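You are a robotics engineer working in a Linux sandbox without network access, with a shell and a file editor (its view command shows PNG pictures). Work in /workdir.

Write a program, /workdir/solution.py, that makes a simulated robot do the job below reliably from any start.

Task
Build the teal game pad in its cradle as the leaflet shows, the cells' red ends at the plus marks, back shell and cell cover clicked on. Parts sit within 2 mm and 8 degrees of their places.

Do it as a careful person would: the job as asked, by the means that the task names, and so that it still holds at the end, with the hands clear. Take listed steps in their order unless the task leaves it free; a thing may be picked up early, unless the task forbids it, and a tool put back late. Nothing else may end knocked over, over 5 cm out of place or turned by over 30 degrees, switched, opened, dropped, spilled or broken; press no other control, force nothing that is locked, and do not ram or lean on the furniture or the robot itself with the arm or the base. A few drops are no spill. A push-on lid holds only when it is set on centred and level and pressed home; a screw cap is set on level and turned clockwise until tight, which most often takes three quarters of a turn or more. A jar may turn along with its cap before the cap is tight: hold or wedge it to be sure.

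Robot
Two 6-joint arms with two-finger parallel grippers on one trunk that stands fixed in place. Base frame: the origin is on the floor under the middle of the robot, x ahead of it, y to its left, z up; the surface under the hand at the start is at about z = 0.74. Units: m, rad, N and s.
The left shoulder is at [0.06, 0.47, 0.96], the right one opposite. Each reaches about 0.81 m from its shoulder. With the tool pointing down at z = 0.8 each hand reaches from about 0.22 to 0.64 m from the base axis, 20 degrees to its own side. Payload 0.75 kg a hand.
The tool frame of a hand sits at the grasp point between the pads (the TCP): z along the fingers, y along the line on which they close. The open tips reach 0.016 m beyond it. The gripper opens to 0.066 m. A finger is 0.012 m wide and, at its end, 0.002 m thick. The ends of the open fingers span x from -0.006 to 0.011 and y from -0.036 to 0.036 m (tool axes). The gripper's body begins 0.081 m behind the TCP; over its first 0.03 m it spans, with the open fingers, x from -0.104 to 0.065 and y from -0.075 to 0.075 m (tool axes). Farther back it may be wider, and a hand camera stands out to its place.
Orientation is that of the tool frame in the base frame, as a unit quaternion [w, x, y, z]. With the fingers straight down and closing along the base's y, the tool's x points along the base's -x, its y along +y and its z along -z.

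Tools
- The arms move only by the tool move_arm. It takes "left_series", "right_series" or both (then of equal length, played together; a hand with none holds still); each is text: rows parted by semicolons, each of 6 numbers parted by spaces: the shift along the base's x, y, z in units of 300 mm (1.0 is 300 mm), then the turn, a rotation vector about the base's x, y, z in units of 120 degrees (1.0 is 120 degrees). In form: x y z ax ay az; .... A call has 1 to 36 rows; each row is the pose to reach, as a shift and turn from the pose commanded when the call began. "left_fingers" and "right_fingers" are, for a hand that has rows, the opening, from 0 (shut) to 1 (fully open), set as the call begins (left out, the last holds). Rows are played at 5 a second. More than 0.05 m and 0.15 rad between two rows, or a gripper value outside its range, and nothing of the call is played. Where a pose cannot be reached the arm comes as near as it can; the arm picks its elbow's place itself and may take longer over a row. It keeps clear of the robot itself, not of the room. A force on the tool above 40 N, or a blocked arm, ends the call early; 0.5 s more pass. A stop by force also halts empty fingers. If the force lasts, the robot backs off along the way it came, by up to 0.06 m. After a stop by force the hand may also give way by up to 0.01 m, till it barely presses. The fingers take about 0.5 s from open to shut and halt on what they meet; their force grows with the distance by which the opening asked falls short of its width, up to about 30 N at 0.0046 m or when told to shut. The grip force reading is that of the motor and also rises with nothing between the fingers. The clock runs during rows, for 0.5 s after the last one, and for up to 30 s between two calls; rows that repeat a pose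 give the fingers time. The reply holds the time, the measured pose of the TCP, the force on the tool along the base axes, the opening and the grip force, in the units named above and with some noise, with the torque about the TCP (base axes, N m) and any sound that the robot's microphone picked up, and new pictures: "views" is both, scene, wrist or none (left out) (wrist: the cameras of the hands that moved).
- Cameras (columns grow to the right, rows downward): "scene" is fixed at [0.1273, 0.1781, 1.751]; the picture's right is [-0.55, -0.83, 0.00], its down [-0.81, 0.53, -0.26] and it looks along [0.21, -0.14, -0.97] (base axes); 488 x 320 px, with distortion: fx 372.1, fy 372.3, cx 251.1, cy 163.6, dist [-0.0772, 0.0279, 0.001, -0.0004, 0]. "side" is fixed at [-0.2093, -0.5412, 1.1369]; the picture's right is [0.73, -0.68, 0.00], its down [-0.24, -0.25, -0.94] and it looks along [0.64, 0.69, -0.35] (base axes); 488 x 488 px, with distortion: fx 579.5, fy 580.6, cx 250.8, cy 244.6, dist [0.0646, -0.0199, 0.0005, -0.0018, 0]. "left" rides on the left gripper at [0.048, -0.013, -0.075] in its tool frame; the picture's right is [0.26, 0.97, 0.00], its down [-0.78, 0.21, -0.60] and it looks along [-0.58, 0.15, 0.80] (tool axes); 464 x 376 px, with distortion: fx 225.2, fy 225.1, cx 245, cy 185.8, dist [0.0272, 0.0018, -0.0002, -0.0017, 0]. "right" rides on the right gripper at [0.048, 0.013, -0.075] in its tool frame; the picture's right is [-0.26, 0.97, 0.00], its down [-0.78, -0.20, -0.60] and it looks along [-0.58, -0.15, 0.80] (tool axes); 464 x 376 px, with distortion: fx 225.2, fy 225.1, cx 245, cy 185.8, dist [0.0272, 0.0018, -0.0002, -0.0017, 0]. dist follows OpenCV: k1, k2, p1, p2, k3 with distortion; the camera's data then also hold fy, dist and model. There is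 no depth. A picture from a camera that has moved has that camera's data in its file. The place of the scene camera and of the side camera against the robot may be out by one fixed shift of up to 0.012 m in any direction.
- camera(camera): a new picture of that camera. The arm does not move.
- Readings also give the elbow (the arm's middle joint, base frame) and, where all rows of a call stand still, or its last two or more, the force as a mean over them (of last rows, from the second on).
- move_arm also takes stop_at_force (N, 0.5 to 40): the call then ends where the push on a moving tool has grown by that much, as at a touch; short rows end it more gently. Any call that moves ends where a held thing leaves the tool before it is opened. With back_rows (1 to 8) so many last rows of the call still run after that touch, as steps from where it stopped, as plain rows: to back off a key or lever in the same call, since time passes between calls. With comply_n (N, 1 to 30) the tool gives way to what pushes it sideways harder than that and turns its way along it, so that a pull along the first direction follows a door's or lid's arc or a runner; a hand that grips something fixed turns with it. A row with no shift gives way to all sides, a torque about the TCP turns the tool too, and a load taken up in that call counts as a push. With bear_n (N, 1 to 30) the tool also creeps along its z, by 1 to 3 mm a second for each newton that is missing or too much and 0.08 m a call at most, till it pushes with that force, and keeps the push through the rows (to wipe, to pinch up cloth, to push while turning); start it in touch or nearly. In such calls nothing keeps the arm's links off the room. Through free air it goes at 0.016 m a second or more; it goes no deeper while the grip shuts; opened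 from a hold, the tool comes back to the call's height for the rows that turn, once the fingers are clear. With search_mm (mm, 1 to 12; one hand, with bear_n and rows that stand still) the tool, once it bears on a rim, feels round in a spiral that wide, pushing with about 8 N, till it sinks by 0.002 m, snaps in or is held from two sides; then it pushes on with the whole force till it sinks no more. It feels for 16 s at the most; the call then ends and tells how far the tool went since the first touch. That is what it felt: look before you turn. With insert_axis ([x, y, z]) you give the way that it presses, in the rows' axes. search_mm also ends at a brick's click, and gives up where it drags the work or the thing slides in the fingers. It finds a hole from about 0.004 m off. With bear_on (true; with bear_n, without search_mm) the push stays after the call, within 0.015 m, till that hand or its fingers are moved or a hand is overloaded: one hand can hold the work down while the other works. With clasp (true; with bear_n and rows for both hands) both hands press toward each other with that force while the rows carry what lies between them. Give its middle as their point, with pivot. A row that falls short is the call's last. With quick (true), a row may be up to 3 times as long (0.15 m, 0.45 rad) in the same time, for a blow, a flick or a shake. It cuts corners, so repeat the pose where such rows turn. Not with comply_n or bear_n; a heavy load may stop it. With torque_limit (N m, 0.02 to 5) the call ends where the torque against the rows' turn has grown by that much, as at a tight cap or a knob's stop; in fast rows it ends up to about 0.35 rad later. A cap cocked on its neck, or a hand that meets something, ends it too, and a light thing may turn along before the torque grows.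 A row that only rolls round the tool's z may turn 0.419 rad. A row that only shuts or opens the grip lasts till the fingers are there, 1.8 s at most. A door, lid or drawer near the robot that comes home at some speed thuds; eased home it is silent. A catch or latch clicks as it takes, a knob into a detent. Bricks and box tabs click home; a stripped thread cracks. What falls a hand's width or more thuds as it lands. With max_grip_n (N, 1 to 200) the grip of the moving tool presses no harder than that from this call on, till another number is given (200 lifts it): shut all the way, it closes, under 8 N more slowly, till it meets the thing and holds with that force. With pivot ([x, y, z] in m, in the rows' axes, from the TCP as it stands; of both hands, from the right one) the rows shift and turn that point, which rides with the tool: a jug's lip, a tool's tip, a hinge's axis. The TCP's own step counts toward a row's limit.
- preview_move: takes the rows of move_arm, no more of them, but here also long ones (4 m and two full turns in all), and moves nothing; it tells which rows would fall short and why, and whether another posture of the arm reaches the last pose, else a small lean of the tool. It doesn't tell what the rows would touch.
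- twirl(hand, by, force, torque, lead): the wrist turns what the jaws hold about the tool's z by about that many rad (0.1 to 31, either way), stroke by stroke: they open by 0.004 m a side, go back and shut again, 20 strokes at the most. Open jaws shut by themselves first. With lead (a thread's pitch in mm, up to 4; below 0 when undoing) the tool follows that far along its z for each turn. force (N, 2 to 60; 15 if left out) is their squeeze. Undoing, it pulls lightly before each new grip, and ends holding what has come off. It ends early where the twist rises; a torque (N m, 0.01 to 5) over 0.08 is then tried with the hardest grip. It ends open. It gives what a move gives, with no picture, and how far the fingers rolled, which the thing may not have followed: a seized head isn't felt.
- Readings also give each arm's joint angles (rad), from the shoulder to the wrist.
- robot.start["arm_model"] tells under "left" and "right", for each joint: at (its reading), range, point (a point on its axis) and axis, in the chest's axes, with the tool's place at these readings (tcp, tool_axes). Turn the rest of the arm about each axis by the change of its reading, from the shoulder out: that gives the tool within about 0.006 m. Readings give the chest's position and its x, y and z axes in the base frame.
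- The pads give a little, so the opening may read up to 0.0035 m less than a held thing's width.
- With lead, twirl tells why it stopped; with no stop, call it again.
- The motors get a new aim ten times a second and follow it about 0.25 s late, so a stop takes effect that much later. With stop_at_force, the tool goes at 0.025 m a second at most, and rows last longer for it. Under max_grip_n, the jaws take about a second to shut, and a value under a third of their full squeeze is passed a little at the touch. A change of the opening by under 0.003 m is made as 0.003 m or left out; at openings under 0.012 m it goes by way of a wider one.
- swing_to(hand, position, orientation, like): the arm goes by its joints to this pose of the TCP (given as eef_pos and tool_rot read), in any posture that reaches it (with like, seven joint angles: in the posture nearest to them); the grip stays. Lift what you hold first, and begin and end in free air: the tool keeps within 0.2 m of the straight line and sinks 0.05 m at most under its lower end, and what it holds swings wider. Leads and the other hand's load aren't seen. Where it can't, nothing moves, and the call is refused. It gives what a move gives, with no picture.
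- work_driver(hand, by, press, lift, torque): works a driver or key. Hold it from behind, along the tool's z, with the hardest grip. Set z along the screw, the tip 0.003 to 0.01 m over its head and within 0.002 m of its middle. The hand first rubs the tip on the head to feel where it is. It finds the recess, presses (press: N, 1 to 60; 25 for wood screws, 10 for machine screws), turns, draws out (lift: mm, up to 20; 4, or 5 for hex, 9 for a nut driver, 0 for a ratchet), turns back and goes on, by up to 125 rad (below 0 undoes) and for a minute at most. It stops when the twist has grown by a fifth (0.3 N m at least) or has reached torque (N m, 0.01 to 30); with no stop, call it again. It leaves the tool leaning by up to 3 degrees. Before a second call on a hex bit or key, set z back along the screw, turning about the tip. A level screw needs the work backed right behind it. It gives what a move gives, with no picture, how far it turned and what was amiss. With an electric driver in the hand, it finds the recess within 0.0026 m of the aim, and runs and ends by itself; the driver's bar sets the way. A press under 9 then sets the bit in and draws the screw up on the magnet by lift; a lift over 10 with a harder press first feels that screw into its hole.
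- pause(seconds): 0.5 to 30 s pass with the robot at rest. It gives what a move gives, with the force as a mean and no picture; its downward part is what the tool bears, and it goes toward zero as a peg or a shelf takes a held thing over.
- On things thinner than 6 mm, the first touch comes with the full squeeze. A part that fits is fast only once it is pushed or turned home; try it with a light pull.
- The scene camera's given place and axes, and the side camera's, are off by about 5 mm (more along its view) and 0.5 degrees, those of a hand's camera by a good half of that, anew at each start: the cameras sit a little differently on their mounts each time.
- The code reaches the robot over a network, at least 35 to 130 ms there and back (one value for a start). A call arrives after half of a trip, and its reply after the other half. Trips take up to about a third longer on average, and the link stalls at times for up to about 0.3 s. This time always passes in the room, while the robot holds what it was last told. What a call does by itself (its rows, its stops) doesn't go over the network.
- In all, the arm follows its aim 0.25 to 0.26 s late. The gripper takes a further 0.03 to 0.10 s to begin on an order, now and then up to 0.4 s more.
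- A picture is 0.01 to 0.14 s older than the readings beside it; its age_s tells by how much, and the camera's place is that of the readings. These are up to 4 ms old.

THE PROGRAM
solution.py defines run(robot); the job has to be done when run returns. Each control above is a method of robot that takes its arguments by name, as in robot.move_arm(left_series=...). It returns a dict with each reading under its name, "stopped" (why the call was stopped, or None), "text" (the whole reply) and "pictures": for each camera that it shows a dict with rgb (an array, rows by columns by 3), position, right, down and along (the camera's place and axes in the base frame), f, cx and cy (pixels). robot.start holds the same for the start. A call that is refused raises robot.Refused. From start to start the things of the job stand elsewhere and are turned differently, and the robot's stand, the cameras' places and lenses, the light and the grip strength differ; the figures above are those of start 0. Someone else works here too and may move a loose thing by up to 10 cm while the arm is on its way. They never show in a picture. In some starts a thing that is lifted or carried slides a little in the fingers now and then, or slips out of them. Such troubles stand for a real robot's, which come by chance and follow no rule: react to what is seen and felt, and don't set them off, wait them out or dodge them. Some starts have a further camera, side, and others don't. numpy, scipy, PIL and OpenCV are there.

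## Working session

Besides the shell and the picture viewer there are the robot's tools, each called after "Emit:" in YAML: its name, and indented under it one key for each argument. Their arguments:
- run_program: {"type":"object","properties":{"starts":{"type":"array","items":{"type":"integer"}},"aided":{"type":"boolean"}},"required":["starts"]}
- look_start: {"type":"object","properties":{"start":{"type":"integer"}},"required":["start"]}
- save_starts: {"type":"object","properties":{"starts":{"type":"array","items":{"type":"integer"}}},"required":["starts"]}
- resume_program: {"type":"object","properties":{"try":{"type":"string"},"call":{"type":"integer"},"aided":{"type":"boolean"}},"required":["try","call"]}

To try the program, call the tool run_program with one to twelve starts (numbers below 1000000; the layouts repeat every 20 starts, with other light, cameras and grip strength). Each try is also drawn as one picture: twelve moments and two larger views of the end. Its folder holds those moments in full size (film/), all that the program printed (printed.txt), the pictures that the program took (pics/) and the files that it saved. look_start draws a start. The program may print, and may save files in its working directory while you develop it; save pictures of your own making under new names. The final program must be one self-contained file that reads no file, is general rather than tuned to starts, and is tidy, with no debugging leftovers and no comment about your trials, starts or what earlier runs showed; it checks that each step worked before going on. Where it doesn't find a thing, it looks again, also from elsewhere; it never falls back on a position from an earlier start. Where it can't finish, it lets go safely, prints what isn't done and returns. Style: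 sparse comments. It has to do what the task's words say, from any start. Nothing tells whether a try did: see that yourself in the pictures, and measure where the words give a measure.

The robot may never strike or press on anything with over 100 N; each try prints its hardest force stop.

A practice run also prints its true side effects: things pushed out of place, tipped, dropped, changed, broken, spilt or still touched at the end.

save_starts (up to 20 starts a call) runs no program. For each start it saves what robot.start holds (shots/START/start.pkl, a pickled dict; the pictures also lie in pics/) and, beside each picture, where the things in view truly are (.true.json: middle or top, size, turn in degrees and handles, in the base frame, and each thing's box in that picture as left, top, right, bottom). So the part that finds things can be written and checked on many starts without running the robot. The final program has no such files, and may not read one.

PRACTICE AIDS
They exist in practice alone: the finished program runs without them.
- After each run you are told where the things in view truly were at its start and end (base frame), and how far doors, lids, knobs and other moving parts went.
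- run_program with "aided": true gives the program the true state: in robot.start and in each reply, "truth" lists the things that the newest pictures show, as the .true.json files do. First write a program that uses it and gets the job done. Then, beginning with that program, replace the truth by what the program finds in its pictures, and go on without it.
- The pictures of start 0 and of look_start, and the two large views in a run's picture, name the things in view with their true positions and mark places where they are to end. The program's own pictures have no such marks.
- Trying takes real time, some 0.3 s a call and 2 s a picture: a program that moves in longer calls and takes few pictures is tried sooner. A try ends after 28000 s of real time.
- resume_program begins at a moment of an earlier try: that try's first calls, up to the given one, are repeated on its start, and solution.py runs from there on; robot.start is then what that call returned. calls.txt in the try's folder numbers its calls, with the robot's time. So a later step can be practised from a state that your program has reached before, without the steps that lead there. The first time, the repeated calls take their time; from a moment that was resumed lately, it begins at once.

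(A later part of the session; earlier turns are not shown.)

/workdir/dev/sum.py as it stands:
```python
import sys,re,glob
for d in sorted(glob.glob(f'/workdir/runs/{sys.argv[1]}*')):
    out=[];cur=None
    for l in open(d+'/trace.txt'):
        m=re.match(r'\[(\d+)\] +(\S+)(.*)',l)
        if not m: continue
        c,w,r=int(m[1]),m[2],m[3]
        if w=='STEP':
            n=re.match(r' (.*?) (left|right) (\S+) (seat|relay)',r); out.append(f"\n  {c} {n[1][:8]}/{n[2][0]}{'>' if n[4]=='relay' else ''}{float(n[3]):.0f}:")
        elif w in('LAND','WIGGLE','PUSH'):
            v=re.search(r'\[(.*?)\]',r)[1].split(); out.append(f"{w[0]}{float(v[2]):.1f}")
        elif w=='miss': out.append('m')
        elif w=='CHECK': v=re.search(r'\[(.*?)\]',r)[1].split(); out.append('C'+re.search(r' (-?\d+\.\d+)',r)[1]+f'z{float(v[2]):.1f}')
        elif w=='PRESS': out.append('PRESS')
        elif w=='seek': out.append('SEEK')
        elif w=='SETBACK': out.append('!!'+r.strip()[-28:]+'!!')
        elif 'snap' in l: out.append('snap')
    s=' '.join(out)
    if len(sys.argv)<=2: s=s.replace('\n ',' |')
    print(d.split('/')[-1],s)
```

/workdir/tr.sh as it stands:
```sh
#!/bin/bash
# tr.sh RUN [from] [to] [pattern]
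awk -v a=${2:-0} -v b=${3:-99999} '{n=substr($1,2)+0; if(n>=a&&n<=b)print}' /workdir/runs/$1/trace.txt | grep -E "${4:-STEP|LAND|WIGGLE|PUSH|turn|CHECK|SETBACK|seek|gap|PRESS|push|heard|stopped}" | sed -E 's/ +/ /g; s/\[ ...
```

Emit:
run_program:
  starts: [510,513,507,508]

```text
start 510: the program ran to its end; ended at 412 s after 130 calls; force stops 0; side effects: none; picture: runs/023_start510/film.png
truly, at the start (base frame, m): orange round key middle [0.597, -0.234, 0.747], turned 0.0 degrees; purple round key middle [0.565, -0.097, 0.747], turned 70.0 degrees; white round key middle [0.448, -0.162, 0.747], turned -110.0 degrees; pink round key middle [0.428, -0.302, 0.747], turned -114.0 degrees; cross key middle [0.49, -0.22, 0.749], turned 105.0 degrees; menu key middle [0.486, -0.282, 0.747], turned 132.0 degrees; menu key middle [0.55, -0.182, 0.747], turned 45.0 degrees; shoulder key middle [0.491, -0.126, 0.747], turned -176.0 degrees; rumble motor middle [0.624, -0.109, 0.752], turned -151.0 degrees; shoulder key middle [0.352, 0.06, 0.747], turned 66.0 degrees; rumble motor middle [0.452, 0.046, 0.752], turned -101.0 degrees; square contact pad middle [0.585, 0.313, 0.756], turned -88.0 degrees; square contact pad middle [0.587, 0.247, 0.756], turned -88.0 degrees; narrow contact pad middle [0.589, 0.195, 0.756], turned 2.0 degrees; circuit board middle [0.693, 0.26, 0.756], turned -88.0 degrees; pad cell middle [0.403, 0.153, 0.747], turned -29.0 degrees
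truly, at the end (base frame, m): orange round key middle [0.597, -0.234, 0.747], turned 0.0 degrees; purple round key middle [0.565, -0.097, 0.747], turned 70.0 degrees; white round key middle [0.448, -0.162, 0.747], turned -110.0 degrees; pink round key middle [0.428, -0.302, 0.747], turned -114.0 degrees; cross key middle [0.49, -0.22, 0.749], turned 105.0 degrees; menu key middle [0.486, -0.282, 0.747], turned 132.0 degrees; menu key middle [0.55, -0.182, 0.747], turned 45.0 degrees; shoulder key middle [0.556, 0.0, 0.764], turned -90.0 degrees; rumble motor middle [0.624, -0.109, 0.752], turned -151.0 degrees; shoulder key middle [0.556, 0.092, 0.764], turned -90.0 degrees; rumble motor middle [0.452, 0.046, 0.752], turned -101.0 degrees; square contact pad middle [0.585, 0.313, 0.756], turned -88.0 degrees; square contact pad middle [0.587, 0.247, 0.756], turned -88.0 degrees; narrow contact pad middle [0.589, 0.195, 0.756], turned 2.0 degrees; circuit board middle [0.693, 0.26, 0.756], turned -88.0 degrees; pad cell middle [0.403, 0.153, 0.747], turned -29.0 degrees
The game pad is built.
real 458 cpu 50 sim 410.2

start 513: the program ran to its end; ended at 706 s after 203 calls; force stops 0; side effects: none; picture: runs/023_start513/film.png
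truly, at the start (base frame, m): orange round key middle [0.404, -0.118, 0.747], turned 122.0 degrees; purple round key middle [0.611, -0.078, 0.747], turned 178.0 degrees; white round key middle [0.348, -0.151, 0.747], turned -23.0 degrees; pink round key middle [0.615, -0.156, 0.747], turned -41.0 degrees; cross key middle [0.617, -0.285, 0.749], turned 21.0 degrees; menu key middle [0.492, -0.275, 0.747], turned -116.0 degrees; menu key middle [0.482, -0.159, 0.747], turned -131.0 degrees; shoulder key middle [0.452, -0.293, 0.747], turned 94.0 degrees; rumble motor middle [0.362, 0.012, 0.752], turned 117.0 degrees; shoulder key middle [0.402, -0.058, 0.747], turned 122.0 degrees; rumble motor middle [0.358, -0.219, 0.752], turned -117.0 degrees; square contact pad middle [0.459, 0.327, 0.756], turned -87.0 degrees; square contact pad middle [0.461, 0.261, 0.756], turned -87.0 degrees; narrow contact pad middle [0.464, 0.209, 0.756], turned 3.0 degrees; circuit board middle [0.432, -0.021, 0.755], turned -107.0 degrees; pad cell middle [0.374, 0.114, 0.747], turned -64.0 degrees
truly, at the end (base frame, m): orange round key middle [0.404, -0.118, 0.747], turned 122.0 degrees; purple round key middle [0.611, -0.078, 0.747], turned 178.0 degrees; white round key middle [0.348, -0.151, 0.747], turned -23.0 degrees; pink round key middle [0.615, -0.156, 0.747], turned -41.0 degrees; cross key middle [0.617, -0.285, 0.749], turned 21.0 degrees; menu key middle [0.492, -0.275, 0.747], turned -116.0 degrees; menu key middle [0.482, -0.159, 0.747], turned -131.0 degrees; shoulder key middle [0.557, 0.09, 0.764], turned -90.0 degrees; rumble motor middle [0.362, 0.012, 0.752], turned 117.0 degrees; shoulder key middle [0.402, -0.058, 0.747], turned 122.0 degrees; rumble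 motor middle [0.358, -0.219, 0.752], turned -117.0 degrees; square contact pad middle [0.459, 0.327, 0.756], turned -87.0 degrees; square contact pad middle [0.461, 0.261, 0.756], turned -87.0 degrees; narrow contact pad middle [0.464, 0.209, 0.756], turned 3.0 degrees; circuit board middle [0.432, -0.021, 0.755], turned -107.0 degrees; pad cell middle [0.374, 0.114, 0.747], turned -64.0 degrees
shoulder key: the shoulder key cannot be reached
shoulder key: the shoulder key cannot be reached
shoulder key: no shoulder key is to be seen
shoulder key: the shoulder key cannot be reached
Not done: shoulder key
real 759 cpu 167 sim 704.6

start 507: the program ran to its end; ended at 448 s after 141 calls; force stops 0; side effects: none; picture: runs/023_start507/film.png
truly, at the start (base frame, m): orange round key middle [0.425, -0.179, 0.747], turned 124.0 degrees; purple round key middle [0.388, -0.12, 0.747], turned 11.0 degrees; white round key middle [0.497, -0.165, 0.747], turned -46.0 degrees; pink round key middle [0.301, 0.173, 0.747], turned -2.0 degrees; cross key middle [0.569, -0.207, 0.749], turned 102.0 degrees; menu key middle [0.338, -0.063, 0.747], turned 116.0 degrees; menu key middle [0.503, -0.22, 0.747], turned 148.0 degrees; shoulder key middle [0.465, -0.267, 0.747], turned 88.0 degrees; rumble motor middle [0.274, 0.041, 0.752], turned -6.0 degrees; shoulder key middle [0.315, -0.365, 0.747], turned -139.0 degrees; rumble motor middle [0.33, -0.306, 0.752], turned -114.0 degrees; square contact pad middle [0.481, 0.257, 0.756], turned -102.0 degrees; square contact pad middle [0.467, 0.192, 0.756], turned -102.0 degrees; narrow contact pad middle [0.456, 0.141, 0.756], turned -12.0 degrees; circuit board middle [0.358, 0.111, 0.756],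 turned 71.0 degrees; pad cell middle [0.36, 0.078, 0.747], turned 163.0 degrees
truly, at the end (base frame, m): orange round key middle [0.425, -0.179, 0.747], turned 124.0 degrees; purple round key middle [0.388, -0.12, 0.747], turned 11.0 degrees; white round key middle [0.497, -0.165, 0.747], turned -46.0 degrees; pink round key middle [0.301, 0.173, 0.747], turned -2.0 degrees; cross key middle [0.569, -0.207, 0.749], turned 102.0 degrees; menu key middle [0.338, -0.063, 0.747], turned 116.0 degrees; menu key middle [0.503, -0.22, 0.747], turned 148.0 degrees; shoulder key middle [0.507, 0.041, 0.764], turned -90.0 degrees; rumble motor middle [0.274, 0.041, 0.752], turned -6.0 degrees; shoulder key middle [0.507, -0.05, 0.764], turned -90.0 degrees; rumble motor middle [0.33, -0.306, 0.752], turned -114.0 degrees; square contact pad middle [0.481, 0.257, 0.756], turned -102.0 degrees; square contact pad middle [0.467, 0.192, 0.756], turned -102.0 degrees; narrow contact pad middle [0.456, 0.141, 0.756], turned -12.0 degrees; circuit board middle [0.358, 0.111, 0.756], turned 71.0 degrees; pad cell middle [0.36, 0.078, 0.747], turned 163.0 degrees
shoulder key: the shoulder key does not sit right
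The game pad is built.
real 502 cpu 57 sim 446.7

start 508: the program ran to its end; ended at 451 s after 137 calls; force stops 0; side effects: none; picture: runs/023_start508/film.png
truly, at the start (base frame, m): orange round key middle [0.396, -0.388, 0.747], turned 86.0 degrees; purple round key middle [0.486, -0.298, 0.747], turned 156.0 degrees; white round key middle [0.345, -0.244, 0.747], turned -99.0 degrees; pink round key middle [0.382, -0.192, 0.747], turned -147.0 degrees; cross key middle [0.692, -0.251, 0.749], turned -116.0 degrees; menu key middle [0.49, -0.177, 0.747], turned 172.0 degrees; menu key middle [0.42, -0.237, 0.747], turned -9.0 degrees; shoulder key middle [0.549, -0.195, 0.747], turned 45.0 degrees; rumble motor middle [0.289, -0.185, 0.752], turned 114.0 degrees; shoulder key middle [0.308, -0.092, 0.747], turned 21.0 degrees; rumble motor middle [0.431, -0.195, 0.752], turned 60.0 degrees; square contact pad middle [0.397, 0.225, 0.756], turned -91.0 degrees; square contact pad middle [0.396, 0.159, 0.756], turned -91.0 degrees; narrow contact pad middle [0.394, 0.107, 0.756], turned -1.0 degrees; circuit board middle [0.295, 0.076, 0.754], turned 118.0 degrees; pad cell middle [0.334, 0.012, 0.747], turned 93.0 degrees
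truly, at the end (base frame, m): orange round key middle [0.396, -0.388, 0.747], turned 86.0 degrees; purple round key middle [0.486, -0.298, 0.747], turned 156.0 degrees; white round key middle [0.345, -0.244, 0.747], turned -99.0 degrees; pink round key middle [0.382, -0.192, 0.747], turned -147.0 degrees; cross key middle [0.692, -0.251, 0.749], turned -116.0 degrees; menu key middle [0.49, -0.177, 0.747], turned 172.0 degrees; menu key middle [0.42, -0.237, 0.747], turned -9.0 degrees; shoulder key middle [0.456, -0.102, 0.764], turned -90.0 degrees; rumble motor middle [0.289, -0.185, 0.752], turned 114.0 degrees; shoulder key middle [0.457, -0.01, 0.764], turned -90.0 degrees; rumble motor middle [0.431, -0.195, 0.752], turned 60.0 degrees; square contact pad middle [0.397, 0.225, 0.756], turned -91.0 degrees; square contact pad middle [0.396, 0.159, 0.756], turned -91.0 degrees; narrow contact pad middle [0.394, 0.107, 0.756], turned -1.0 degrees; circuit board middle [0.295, 0.076, 0.754], turned 118.0 degrees; pad cell middle [0.334, 0.012, 0.747], turned 93.0 degrees
shoulder key: the shoulder key is not where it was
The game pad is built.
real 495 cpu 56 sim 449.7
```

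```bash
cd /workdir && python dev/sum.py 023; for r in 510 513 507 508; do echo == $r; W=170 ./tr.sh 023_start$r 49 999 "STEP|LAND|WIGGLE|CHECK|SETBACK|seek|gap|PRESS|stopped"; done
```

```text
023_start507  | 49 shoulder/r>8:  | 61 shoulder/l5: L10.1 W7.0 L2.3 C0.6z0.8  | 81 shoulder/r5: m L6.2 L6.2 W4.5 L3.9 C0.41z3.0 C0.5z4.6 !!ulder key does not sit right!!  | 108 shoulder/r9: L11.7 L10.6 W7.4 L6.0 W5.6 W5.6 C0.45z0.2 C0.56z1.1
023_start508  | 50 shoulder/r4: !!lder key is not where it was!! SEEK SEEK  | 60 shoulder/r5: L8.9 W8.0 L10.5 W9.6 W9.4 L8.5 W7.3 L6.9 W2.4 C0.65z2.3 C0.68z1.8 PRESS C0.7z0.9  | 111 shoulder/r2: m L7.2 L5.5 W2.3 C0.68z1.2 C0.72z1.2
023_start510  | 48 shoulder/l5: L10.5 W6.4 L2.6 C0.71z0.7 C0.71z0.7  | 69 shoulder/r>20:  | 82 shoulder/l17: L11.2 L10.9 W11.1 L11.1 L10.9 W8.1 W5.8 L3.7 C0.67z1.5 C0.69z1.4
023_start513  | 52 shoulder/r>8: m  | 69 shoulder/l5: L11.6 L11.5 L11.6 L10.9 W9.6 W9.5 W9.6 W5.7 L3.9 C0.62z2.7 C0.67z2.2 PRESS C0.69z0.7  | 125 shoulder/l>inf: !!oulder key cannot be reached!! SEEK  | 129 shoulder/l>inf: !!oulder key cannot be reached!! SEEK SEEK SEEK !!o shoulder key is to be seen!! SEEK  | 174 shoulder/l>inf: SEEK SEEK SEEK  | 201 shoulder/l>inf: !!oulder key cannot be reached!!
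== 510
[54] gap 30.7 31.7 31.9 miss [-0.03 -0.39 -0.02 0.01 -0.07 0.04]
[60] LAND shoulder key [-0.26 1.92 10.5 0.05 -0.12 0.11] [-2.61 -3.49 1.6]
[61] WIGGLE shoulder key [-0.09 -1.02 6.42 -0.02 0.08 -0.05] [-5.42 -6.28 0.8]
[62] LAND shoulder key [0.09 -0.26 2.57 0.13 0.33 -0.1] [-5.52 -7.08 1.9]
[67] CHECK shoulder key 0.71 [-0.14 -0.01 0.7 -8.39 -0.33 0.19] [0.78, 0.73, 0.78]
[69] CHECK shoulder key 0.71 [-0.1 0.14 0.72 -6.49 -0.19 -0.04] [0.78, 0.73, 0.78, 0.74, 0.82]
[69] STEP shoulder key right 20.13 relay lean 0.26 0.0 [489.96 -123.4 746.84] width 31.7 True at [0. 3.3 7.5]
[75] gap 30.7 31.7 32.4 miss [-0.63 0.27 0.2 -0.02 -0.13 0.09]
[82] STEP shoulder key left 17.02 seat lean 36.0 36.3 [360.15 -41.38 747.1] width 31.7 True at [0. 4.61 10.72]
[88] gap 30.7 31.7 32.0 miss [-0.16 -0.92 0.25 -0.06 -0.03 -0.19]
[94] LAND shoulder key [1.14 2.37 11.23 -0.11 0.05 0.05] [-8.02 -4.54 3.7]
[101] LAND shoulder key [0.58 1.39 10.92 0.07 0.08 -0.28] [1.62 2. 3.7]
[102] WIGGLE shoulder key [0.56 -1.63 11.06 -0.23 0.03 0.05] [-7.13 -5.95 4.9]
[109] LAND shoulder key [0.28 1.46 11.07 -0.02 0.04 -0.14] [-1.71 -1.19 0.9]
[116] LAND shoulder key [-0.43 1.13 10.95 -0.06 -0.12 -0.01] [-8.53 -5.44 2.3]
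[117] WIGGLE shoulder key [-0.01 -1.02 8.09 -0.05 -0.14 0.11] [-7.23 -4.55 1.6]
[118] WIGGLE shoulder key [0.53 -0.66 5.8 0.02 -0.12 -0.19] [-4.92 -3.27 1.6]
[119] LAND shoulder key [0.2 -0.48 3.68 0.02 -0.09 -0.32] [-3.31 -2.67 2.7]
[125] CHECK shoulder key 0.67 [-0.05 0.28 1.54 -2.06 0.61 0.11] [0.82, 0.86, 0.7]
[128] CHECK shoulder key 0.69 [-0.1 0.15 1.42 -3.31 0.61 0.36] [0.82, 0.71, 0.7, 0.74, 0.83]
== 513
[52] STEP shoulder key right 8.45 relay lean 11.67 12.0 [449.83 -295.09 747.23] width 31.7 True at [0. 4.03 7.58]
[61] gap 30.8 31.7 33.2 miss [0.4 -0.58 0.43 -0.19 -0.38 -0.36]
[69] STEP shoulder key left 4.96 seat lean 12.0 12.71 [382.43 50.5 747.1] width 31.7 True at [0. 3.37 10.66]
[75] gap 30.8 31.7 32.4 miss [0.58 0.33 -0.95 -0.09 -0.03 0.11]
[81] LAND shoulder key [0.53 1.13 11.62 -0.01 -0.1 -0.09] [2.09 2.03 8.6]
[88] LAND shoulder key [0.56 1.96 11.52 -0.27 -0.06 0.14] [-2.98 -3.11 7.]
[95] LAND shoulder key [0.4 1.87 11.61 -0. -0.27 0.15] [0.8 0.91 6.]
[102] LAND shoulder key [0.97 2.21 10.94 -0.26 0.97 -0.19] [4.66 5.54 8.8]
[103] WIGGLE shoulder key [1.68 -0.3 9.55 -0.32 0.48 -0.09] [-5.94 -8.14 3.]
[104] WIGGLE shoulder key [1.78 -0.12 9.53 -0.23 -0.19 -0.35] [-7.52 -10.55 4.5]
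[105] WIGGLE shoulder key [2.2 -0.77 9.55 -0.27 -0.45 -0.45] [-5.54 -8.54 3.2]
[106] WIGGLE shoulder key [0.29 -0.53 5.73 -0.18 -0.1 -0.65] [-4.26 -4.83 1.8]
[107] LAND shoulder key [0.25 -0.09 3.92 -0.24 -0.19 -0.01] [-5.75 -7.34 2.8]
[112] CHECK shoulder key 0.62 [0.02 0.23 2.71 -6.02 0.67 0.51] [0.72, 0.69, 0.73]
[114] CHECK shoulder key 0.67 [-0.01 0.3 2.25 -3.73 0.37 0.08] [0.72, 0.69, 0.73, 0.83, 0.78]
[119] PRESS shoulder key left 15.57 1.68
[125] CHECK shoulder key 0.69 [-0.01 -0.12 0.73 -5.85 -0.58 0.04] [0.79, 0.68, 0.76]
[125] STEP shoulder key left inf relay lean 0.43 0.0 [401.97 -59.16 747.07] width 31.7 True at [0. 3.3 7.5]
[125] SETBACK the shoulder key cannot be reached
[129] seek shoulder key 60 0.47@[400. -61. 746.] up1.00 0.09@[395. -59. 757.] up0.90
[129] STEP shoulder key left inf relay lean 2.0 0.0 [399.9 -60.93 745.79] width 31.7 True at [0. 3.3 7.5]
[129] SETBACK the shoulder key cannot be reached
[132] seek shoulder key 60 0.40@[399. -61. 747.] up1.00 0.00@[420. -77. 749.] up1.00
[138] seek shoulder key 170 0.44@[399. -61. 747.] up1.00 0.34@[443. 21. 742.] up-0.03
[156] seek shoulder key 999 0.29@[742. -189. 748.] up0.99 0.28@[787. 377. 749.] up0.95
[156] SETBACK no shoulder key is to be seen
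[174] seek shoulder key 999 0.37@[733. 382. 744.] up-0.09 0.36@[651. -458. 747.] up0.11
[174] STEP shoulder key left inf relay lean 95.0 0.0 [732.88 381.91 744.44] width 31.7 False at [0. 3.3 7.5]
[178] seek shoulder key 60 0.28@[791. 383. 740.] up-0.07 0.18@[677. 384. 739.] up0.03
[184] seek shoulder key 170 0.29@[798. 383. 741.] up-0.03 0.27@[674. 384. 742.] up-0.13
[201] seek shoulder key 999 0.59@[405. -43. 748.] up1.00 0.39@[297. 328. 746.] up-0.03
[201] STEP shoulder key left inf relay lean 3.17 0.0 [404.91 -42.91 748.14] width 31.7 True at [0. 3.3 7.5]
[201] SETBACK the shoulder key cannot be reached
== 507
[49] STEP shoulder key right 7.7 relay lean 5.98 6.0 [464.09 -259. 745.72] width 31.7 True at [0. 3.67 7.52]
[54] gap 30.8 31.7 32.9 miss [-0.63 1.56 -0.56 -0.07 -0.05 -0.33]
[61] STEP shoulder key left 4.59 seat lean 6.0 7.25 [376.4 -40.4 747.1] width 31.7 True at [0. 3.34 10.65]
[67] gap 30.8 31.7 33.0 miss [-0.22 -0.04 0.56 0.06 0.14 0.08]
[74] LAND shoulder key [1.16 1.74 10.09 -0.29 0.03 -0.05] [-7.22 -7.48 0.8]
[75] WIGGLE shoulder key [0.19 -2.24 6.99 -0.42 0.14 -0.11] [-6.52 -7.59 1.4]
[76] LAND shoulder key [0.64 -1.61 2.31 -0.03 -0.15 -0.26] [-7.64 -8.88 1.6]
[81] CHECK shoulder key 0.6 [0.29 0.02 0.79 -5.74 0.14 0.06] [0.57, 0.72, 0.76]
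[81] STEP shoulder key right 5.11 seat lean 12.03 12.34 [314.78 -360.65 745.62] width 31.7 True at [0. 3.37 10.66]
[91] gap 30.8 31.7 33.4 miss [-0.07 -1.94 -0.33 0.49 0.27 -0.59]
[97] LAND shoulder key [0.09 -0.03 6.18 0.06 0.15 0.25] [5.43 -4.4 0.9]
[98] LAND shoulder key [-0.15 0.7 6.2 0.03 -0.39 0.29] [5.75 -5.72 6.1]
[99] WIGGLE shoulder key [-1.43 -1.77 4.55 0.16 -0.21 0.26] [7.68 -8.74 3.5]
[100] LAND shoulder key [-1.71 -0.51 3.9 0.2 -0.44 0.52] [7.06 -9.83 3.8]
[105] CHECK shoulder key 0.41 [0.11 0.1 3.05 -1.41 5.08 2.68] [0.47, 0.49, 0.3]
[108] CHECK shoulder key 0.5 [0.08 0.65 4.64 -2.49 22.21 -2.03] [0.44, 0.5, 0.29, 0.55, 0.69]
[108] SETBACK the shoulder key does not sit right
[108] STEP shoulder key right 9.1 seat lean 33.79 15.4 [503.65 -41.48 768.06] width 6.9 True at [-0.22 3.1 11.38]
[114] gap 6.2 6.9 32.3 miss [0.11 -0.74 -0.13 0.42 -0.15 -0.45]
[120] LAND shoulder key [-0.07 2.4 11.72 0.41 -0.1 0.07] [-0.91 1.91 6.8]
[127] LAND shoulder key [-1.89 1.71 10.6 0.42 -0.35 0.02] [-1.57 1.32 1.4]
[128] WIGGLE shoulder key [0.6 -0.12 7.42 0.04 -0. -0.2] [4.36 -5.85 2.3]
[129] LAND shoulder key [0.26 -0. 6.02 0.24 0.01 -0.01] [4.47 -5.15 2.8]
[130] WIGGLE shoulder key [0.21 -0.22 5.56 0.29 -0.62 0.28] [7.25 -8.68 4.7]
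[131] WIGGLE shoulder key [0.13 -0.15 5.6 0.35 -0.33 0.22] [3.59 -4.84 4.5]
[136] CHECK shoulder key 0.45 [-0.2 1.2 0.21 5.54 -0.35 -0.49] [0.56, 0.51, 0.62]
[139] CHECK shoulder key 0.56 [-0.01 0.11 1.05 -2.93 0.16 -0.17] [0.45, 0.53, 0.61, 0.63, 0.78]
== 508
[50] STEP shoulder key right 4.37 seat lean 5.93 7.24 [313.84 -92.96 746.1] width 31.7 True at [0. 3.34 10.65]
[51] SETBACK the shoulder key is not where it was
[54] seek shoulder key 60 0.00@[283. -30. 747.] up1.00
[60] seek shoulder key 170 0.72@[283. -31. 746.] up1.00 0.33@[201. -30. 741.] up-0.00
[60] STEP shoulder key right 4.61 seat lean 12.36 12.68 [282.69 -30.86 745.54] width 31.7 True at [0. 3.37 10.66]
[65] gap 30.8 31.7 33.3 miss [-0.53 -0.82 1. 0.43 -0.08 -0.18]
[72] LAND shoulder key [0.92 1.16 8.94 -0.17 -0.18 0.03] [0.9 0.71 5.7]
[73] WIGGLE shoulder key [-5.48 -2.11 8. 0.72 -0.15 0.7] [0.41 -1.2 1.4]
[80] LAND shoulder key [-0.89 1.01 10.54 0.13 -0.52 0.1] [-1.5 1. 2.]
[81] WIGGLE shoulder key [0.86 -3.06 9.55 -0.15 -0.7 -0.26] [4.52 -3.98 4.2]
[82] WIGGLE shoulder key [-2.84 -0.41 9.4 0.28 -0.42 -0.26] [0.3 -0.8 1.8]
[89] LAND shoulder key [0.26 0.91 8.54 -0.28 -0.25 0.19] [-8.83 7.76 -2.3]
[90] WIGGLE shoulder key [-1.15 -0.46 7.29 0.26 -0.06 0.16] [9.04 -9.46 4.6]
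[91] LAND shoulder key [-1.23 -0.35 6.9 0.32 -0.08 -0.2] [-3.1 1.9 10.8]
[92] WIGGLE shoulder key [-0.86 -0.99 2.37 -0.07 0.34 -0.15] [4.02 -4.28 2.1]
[97] CHECK shoulder key 0.65 [-0.01 0.34 2.34 -4.3 0.15 0.16] [0.63, 0.64, 0.75]
[100] CHECK shoulder key 0.68 [-0.13 0.23 1.83 -4.26 -0. 0.14] [0.63, 0.62, 0.75, 0.78, 0.78]
[104] PRESS shoulder key left 12.78 1.36
[111] CHECK shoulder key 0.7 [0.25 0.06 0.94 -1.99 1.85 -0.51] [0.72, 0.74, 0.76]
[111] STEP shoulder key right 2.49 seat lean 6.43 7.26 [555.61 -197.1 746.79] width 31.7 True at [0. 3.15 9.61]
[120] gap 30.8 31.7 32.8 miss [-0.71 -1.57 0.56 0.17 -0.03 0.2]
[126] LAND shoulder key [0.18 0.27 7.25 0.06 0.62 -0.24] [-7.22 6.37 -2.8]
[127] LAND shoulder key [0.02 0.02 5.48 -0.02 0.15 0.2] [-5.33 7.08 -1.3]
[128] WIGGLE shoulder key [-0.17 0.2 2.33 0.2 0.37 0.21] [3.12 -5.59 1.6]
[133] CHECK shoulder key 0.68 [0.17 0.14 1.19 -3.78 0.14 0.1] [0.67, 0.75, 0.79]
[135] CHECK shoulder key 0.72 [0.13 0.13 1.18 -3.75 -0.01 -0.09] [0.67, 0.75, 0.79, 0.71, 0.82]
```

```bash
cd /workdir && W=170 ./tr.sh 023_start513 75 107 "ERR|LAND|WIGGLE|held|base"; python dev/show.py 023_start513 "[80,81,102,103,106,107]" "s=4,half=(62,50),cols=3,gam=.55"
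```

```text
[76] held 0.49 147 [0.15 0.34 0.05 0.09 1.06 -0.08]
[77] held 0.59 139 [0. -0.42 0.05 -0.07 -1.46 0.15]
[77] base 0.73 300 [0.63 0.3 0.34 -0.01 0.01 -0.09]
[77] ERR shoulder key [-3.68 -1.2 29.65 0.73 1.69 -0.12] [-4.06 -6.03 0.3]
[78] held 0.65 137 [-0.05 0.39 -0.09 0.08 -0.78 -0.03]
[78] base 0.71 464 [0.14 -0.04 0.16 -0.08 0.02 0.06]
[78] ERR shoulder key [2.42 1.8 22.8 -0.03 0.67 -0.16] [5.05 7.04 0.1]
[79] held 0.63 137 [-0.01 0.02 -0.03 0.01 -0.33 0.06]
[79] base 0.72 481 [-0.22 0.05 0.13 0.04 -0.03 -0.05]
[79] ERR shoulder key [0.5 1.14 16.15 -0.18 0.22 -0.23] [7.84 8.75 -2.8]
[80] held 0.6 136 [-0.01 0.05 -0.03 0.04 -0.17 -0.01]
[80] base 0.71 471 [-0.08 -0.08 -0.18 0.02 -0.01 0.01]
[80] ERR shoulder key [0.52 2.08 16.48 -0.06 0.05 -0.19] [-0.69 -1.2 0.6]
[81] held 0.61 139 [0. -0.05 -0.02 0.02 -0.3 0.01]
[81] base 0.72 502 [0.84 0.15 0.06 -0.05 0. -0.06]
[81] LAND shoulder key [0.53 1.13 11.62 -0.01 -0.1 -0.09] [2.09 2.03 8.6]
[84] held 0.6 139 [-0.01 0.03 -0.03 0.04 -0.03 -0.02]
[84] base 0.71 483 [-0.7 -0.64 0.14 0.02 -0.02 -0.04]
[84] ERR shoulder key [-0.06 0.62 23.42 0.09 0.14 0.16] [6.64 8.75 -2.]
[85] held 0.63 139 [0.01 0.02 -0.02 0.02 -0.09 0.01]
[85] base 0.74 471 [0.26 0.17 0.02 0.02 0.03 0.]
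[85] ERR shoulder key [-0.02 1.21 21.08 -0.09 -0.12 0.04] [1.98 2.82 1.]
[86] held 0.62 139 [0.01 -0.05 -0.01 -0. 0.06 0.05]
[86] base 0.72 490 [0.09 -0.17 -0.03 -0.01 -0.02 -0.]
[86] ERR shoulder key [-0.26 1.08 17.31 -0.01 -0.09 -0.01] [-5.05 -6.24 1.3]
[87] held 0.63 139 [0.01 0.01 -0.01 0.02 -0. 0.01]
[87] base 0.74 487 [-0.16 0.19 -0.13 0.02 -0.01 0.01]
[87] ERR shoulder key [0.06 1.47 14.63 -0.01 -0.09 -0.05] [-3.87 -4.43 0.8]
[88] held 0.62 139 [-0.02 -0.16 -0.01 0.02 -0.03 0.05]
[88] base 0.72 483 [0.18 0.09 0.02 -0.01 0. 0.01]
[88] LAND shoulder key [0.56 1.96 11.52 -0.27 -0.06 0.14] [-2.98 -3.11 7.]
[91] held 0.62 139 [-0.01 0.13 -0.03 0.06 -0.1 -0.03]
[91] base 0.7 470 [-0.08 -0.11 0.15 -0.03 -0.01 -0.01]
[91] ERR shoulder key [0.13 1.25 23.59 -0.08 0.06 -0.04] [5.94 8.84 -1.9]
[92] held 0.62 139 [0.01 0.03 -0.02 0.03 -0.03 0.]
[92] base 0.71 493 [-0.04 -0.04 0.07 0.02 0.04 0.01]
[92] ERR shoulder key [-0.49 -0.19 20.14 0.19 0.02 0.06] [-1.89 -2.01 1.]
[93] held 0.62 139 [0.01 -0.01 -0.01 0.05 -0.04 -0.05]
[93] base 0.72 471 [0.3 0.06 -0.22 0.01 -0.01 0.03]
[93] ERR shoulder key [1.42 3.03 18.43 0.13 -0.09 0.07] [-6.74 -8.55 0.1]
[94] held 0.63 139 [0.01 -0.04 -0.01 0.02 0.06 0.04]
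[94] base 0.74 500 [-0.14 -0.03 0.04 -0.02 -0.01 -0.04]
[94] ERR shoulder key [-0.78 1.51 12.08 -0.09 0.13 0.04] [3.77 4.03 -1.5]
[95] held 0.65 138 [-0.01 -0.19 0.01 0. -0.11 0.08]
[95] base 0.73 487 [0.09 0.15 0.03 0.02 0. -0.04]
[95] LAND shoulder key [0.4 1.87 11.61 -0. -0.27 0.15] [0.8 0.91 6.]
[98] held 0.62 139 [-0.03 -0.09 -0.02 0.02 0.05 0.02]
[98] base 0.71 462 [-0.11 -0.39 0.06 -0.01 -0.03 0.01]
[98] ERR shoulder key [-0.51 0.98 23.59 0.15 0.23 0.32] [5.06 5.13 -2.8]
[99] held 0.64 138 [0. -0.18 0.01 0.01 -0.06 -0.03]
[99] base 0.72 464 [-0.17 -0.11 0.03 0.03 0.04 0.]
[99] ERR shoulder key [-0.28 1.39 21.81 -0.06 -0.02 0.01] [5.45 6.64 -0.6]
[100] held 0.63 138 [0.02 -0.07 -0. -0. 0.06 0.]
[100] base 0.73 499 [0.19 0.31 -0.14 -0.02 -0.02 -0.02]
[100] ERR shoulder key [-0.65 -0.23 15.87 0.34 0.13 0.06] [-1.88 -2.21 2.4]
[101] held 0.63 138 [0.02 -0.01 -0.01 -0.01 0.05 0.01]
[101] base 0.72 475 [0.3 -0.23 0.1 0.02 0.03 0.03]
[101] ERR shoulder key [1.58 2.32 14.95 -0.24 -0.07 0.05] [-4.85 -6.53 1.9]
[102] held 0.63 136 [-0.39 -0.02 -0.22 0. -1.32 -0.]
[102] base 0.73 481 [-0.02 0.21 0.13 0.03 0.04 0.02]
[102] LAND shoulder key [0.97 2.21 10.94 -0.26 0.97 -0.19] [4.66 5.54 8.8]
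[103] held 0.67 135 [-0.1 -0.01 -0.07 0.06 -0.85 -0.17]
[103] base 0.71 497 [0.05 0.31 -0.01 -0.06 -0.08 -0.07]
[103] WIGGLE shoulder key [1.68 -0.3 9.55 -0.32 0.48 -0.09] [-5.94 -8.14 3.]
[104] held 0.59 135 [-0.04 0.04 -0.03 -0.02 -0.32 0.03]
[104] base 0.7 502 [0.15 -0.42 -0.11 0.02 -0.01 0.09]
[104] WIGGLE shoulder key [1.78 -0.12 9.53 -0.23 -0.19 -0.35] [-7.52 -10.55 4.5]
[105] held 0.57 135 [-0.01 0.05 -0.01 -0.03 -0.1 0.05]
[105] base 0.7 508 [-0.49 0.01 -0.01 0.02 0.01 0.04]
[105] WIGGLE shoulder key [2.2 -0.77 9.55 -0.27 -0.45 -0.45] [-5.54 -8.54 3.2]
[106] held 0.57 135 [0.03 -0.05 0.02 -0.06 0.01 0.08]
[106] base 0.7 523 [-0.57 0.13 0.11 -0.04 0. 0.22]
[106] WIGGLE shoulder key [0.29 -0.53 5.73 -0.18 -0.1 -0.65] [-4.26 -4.83 1.8]
[107] held 0.59 132 [0.04 -0.01 0.02 0. 0.13 -0.]
[107] base 0.72 504 [-0.12 -0.04 0.01 0.01 -0.02 -0.2]
[107] LAND shoulder key [0.25 -0.09 3.92 -0.24 -0.19 -0.01] [-5.75 -7.34 2.8]
```

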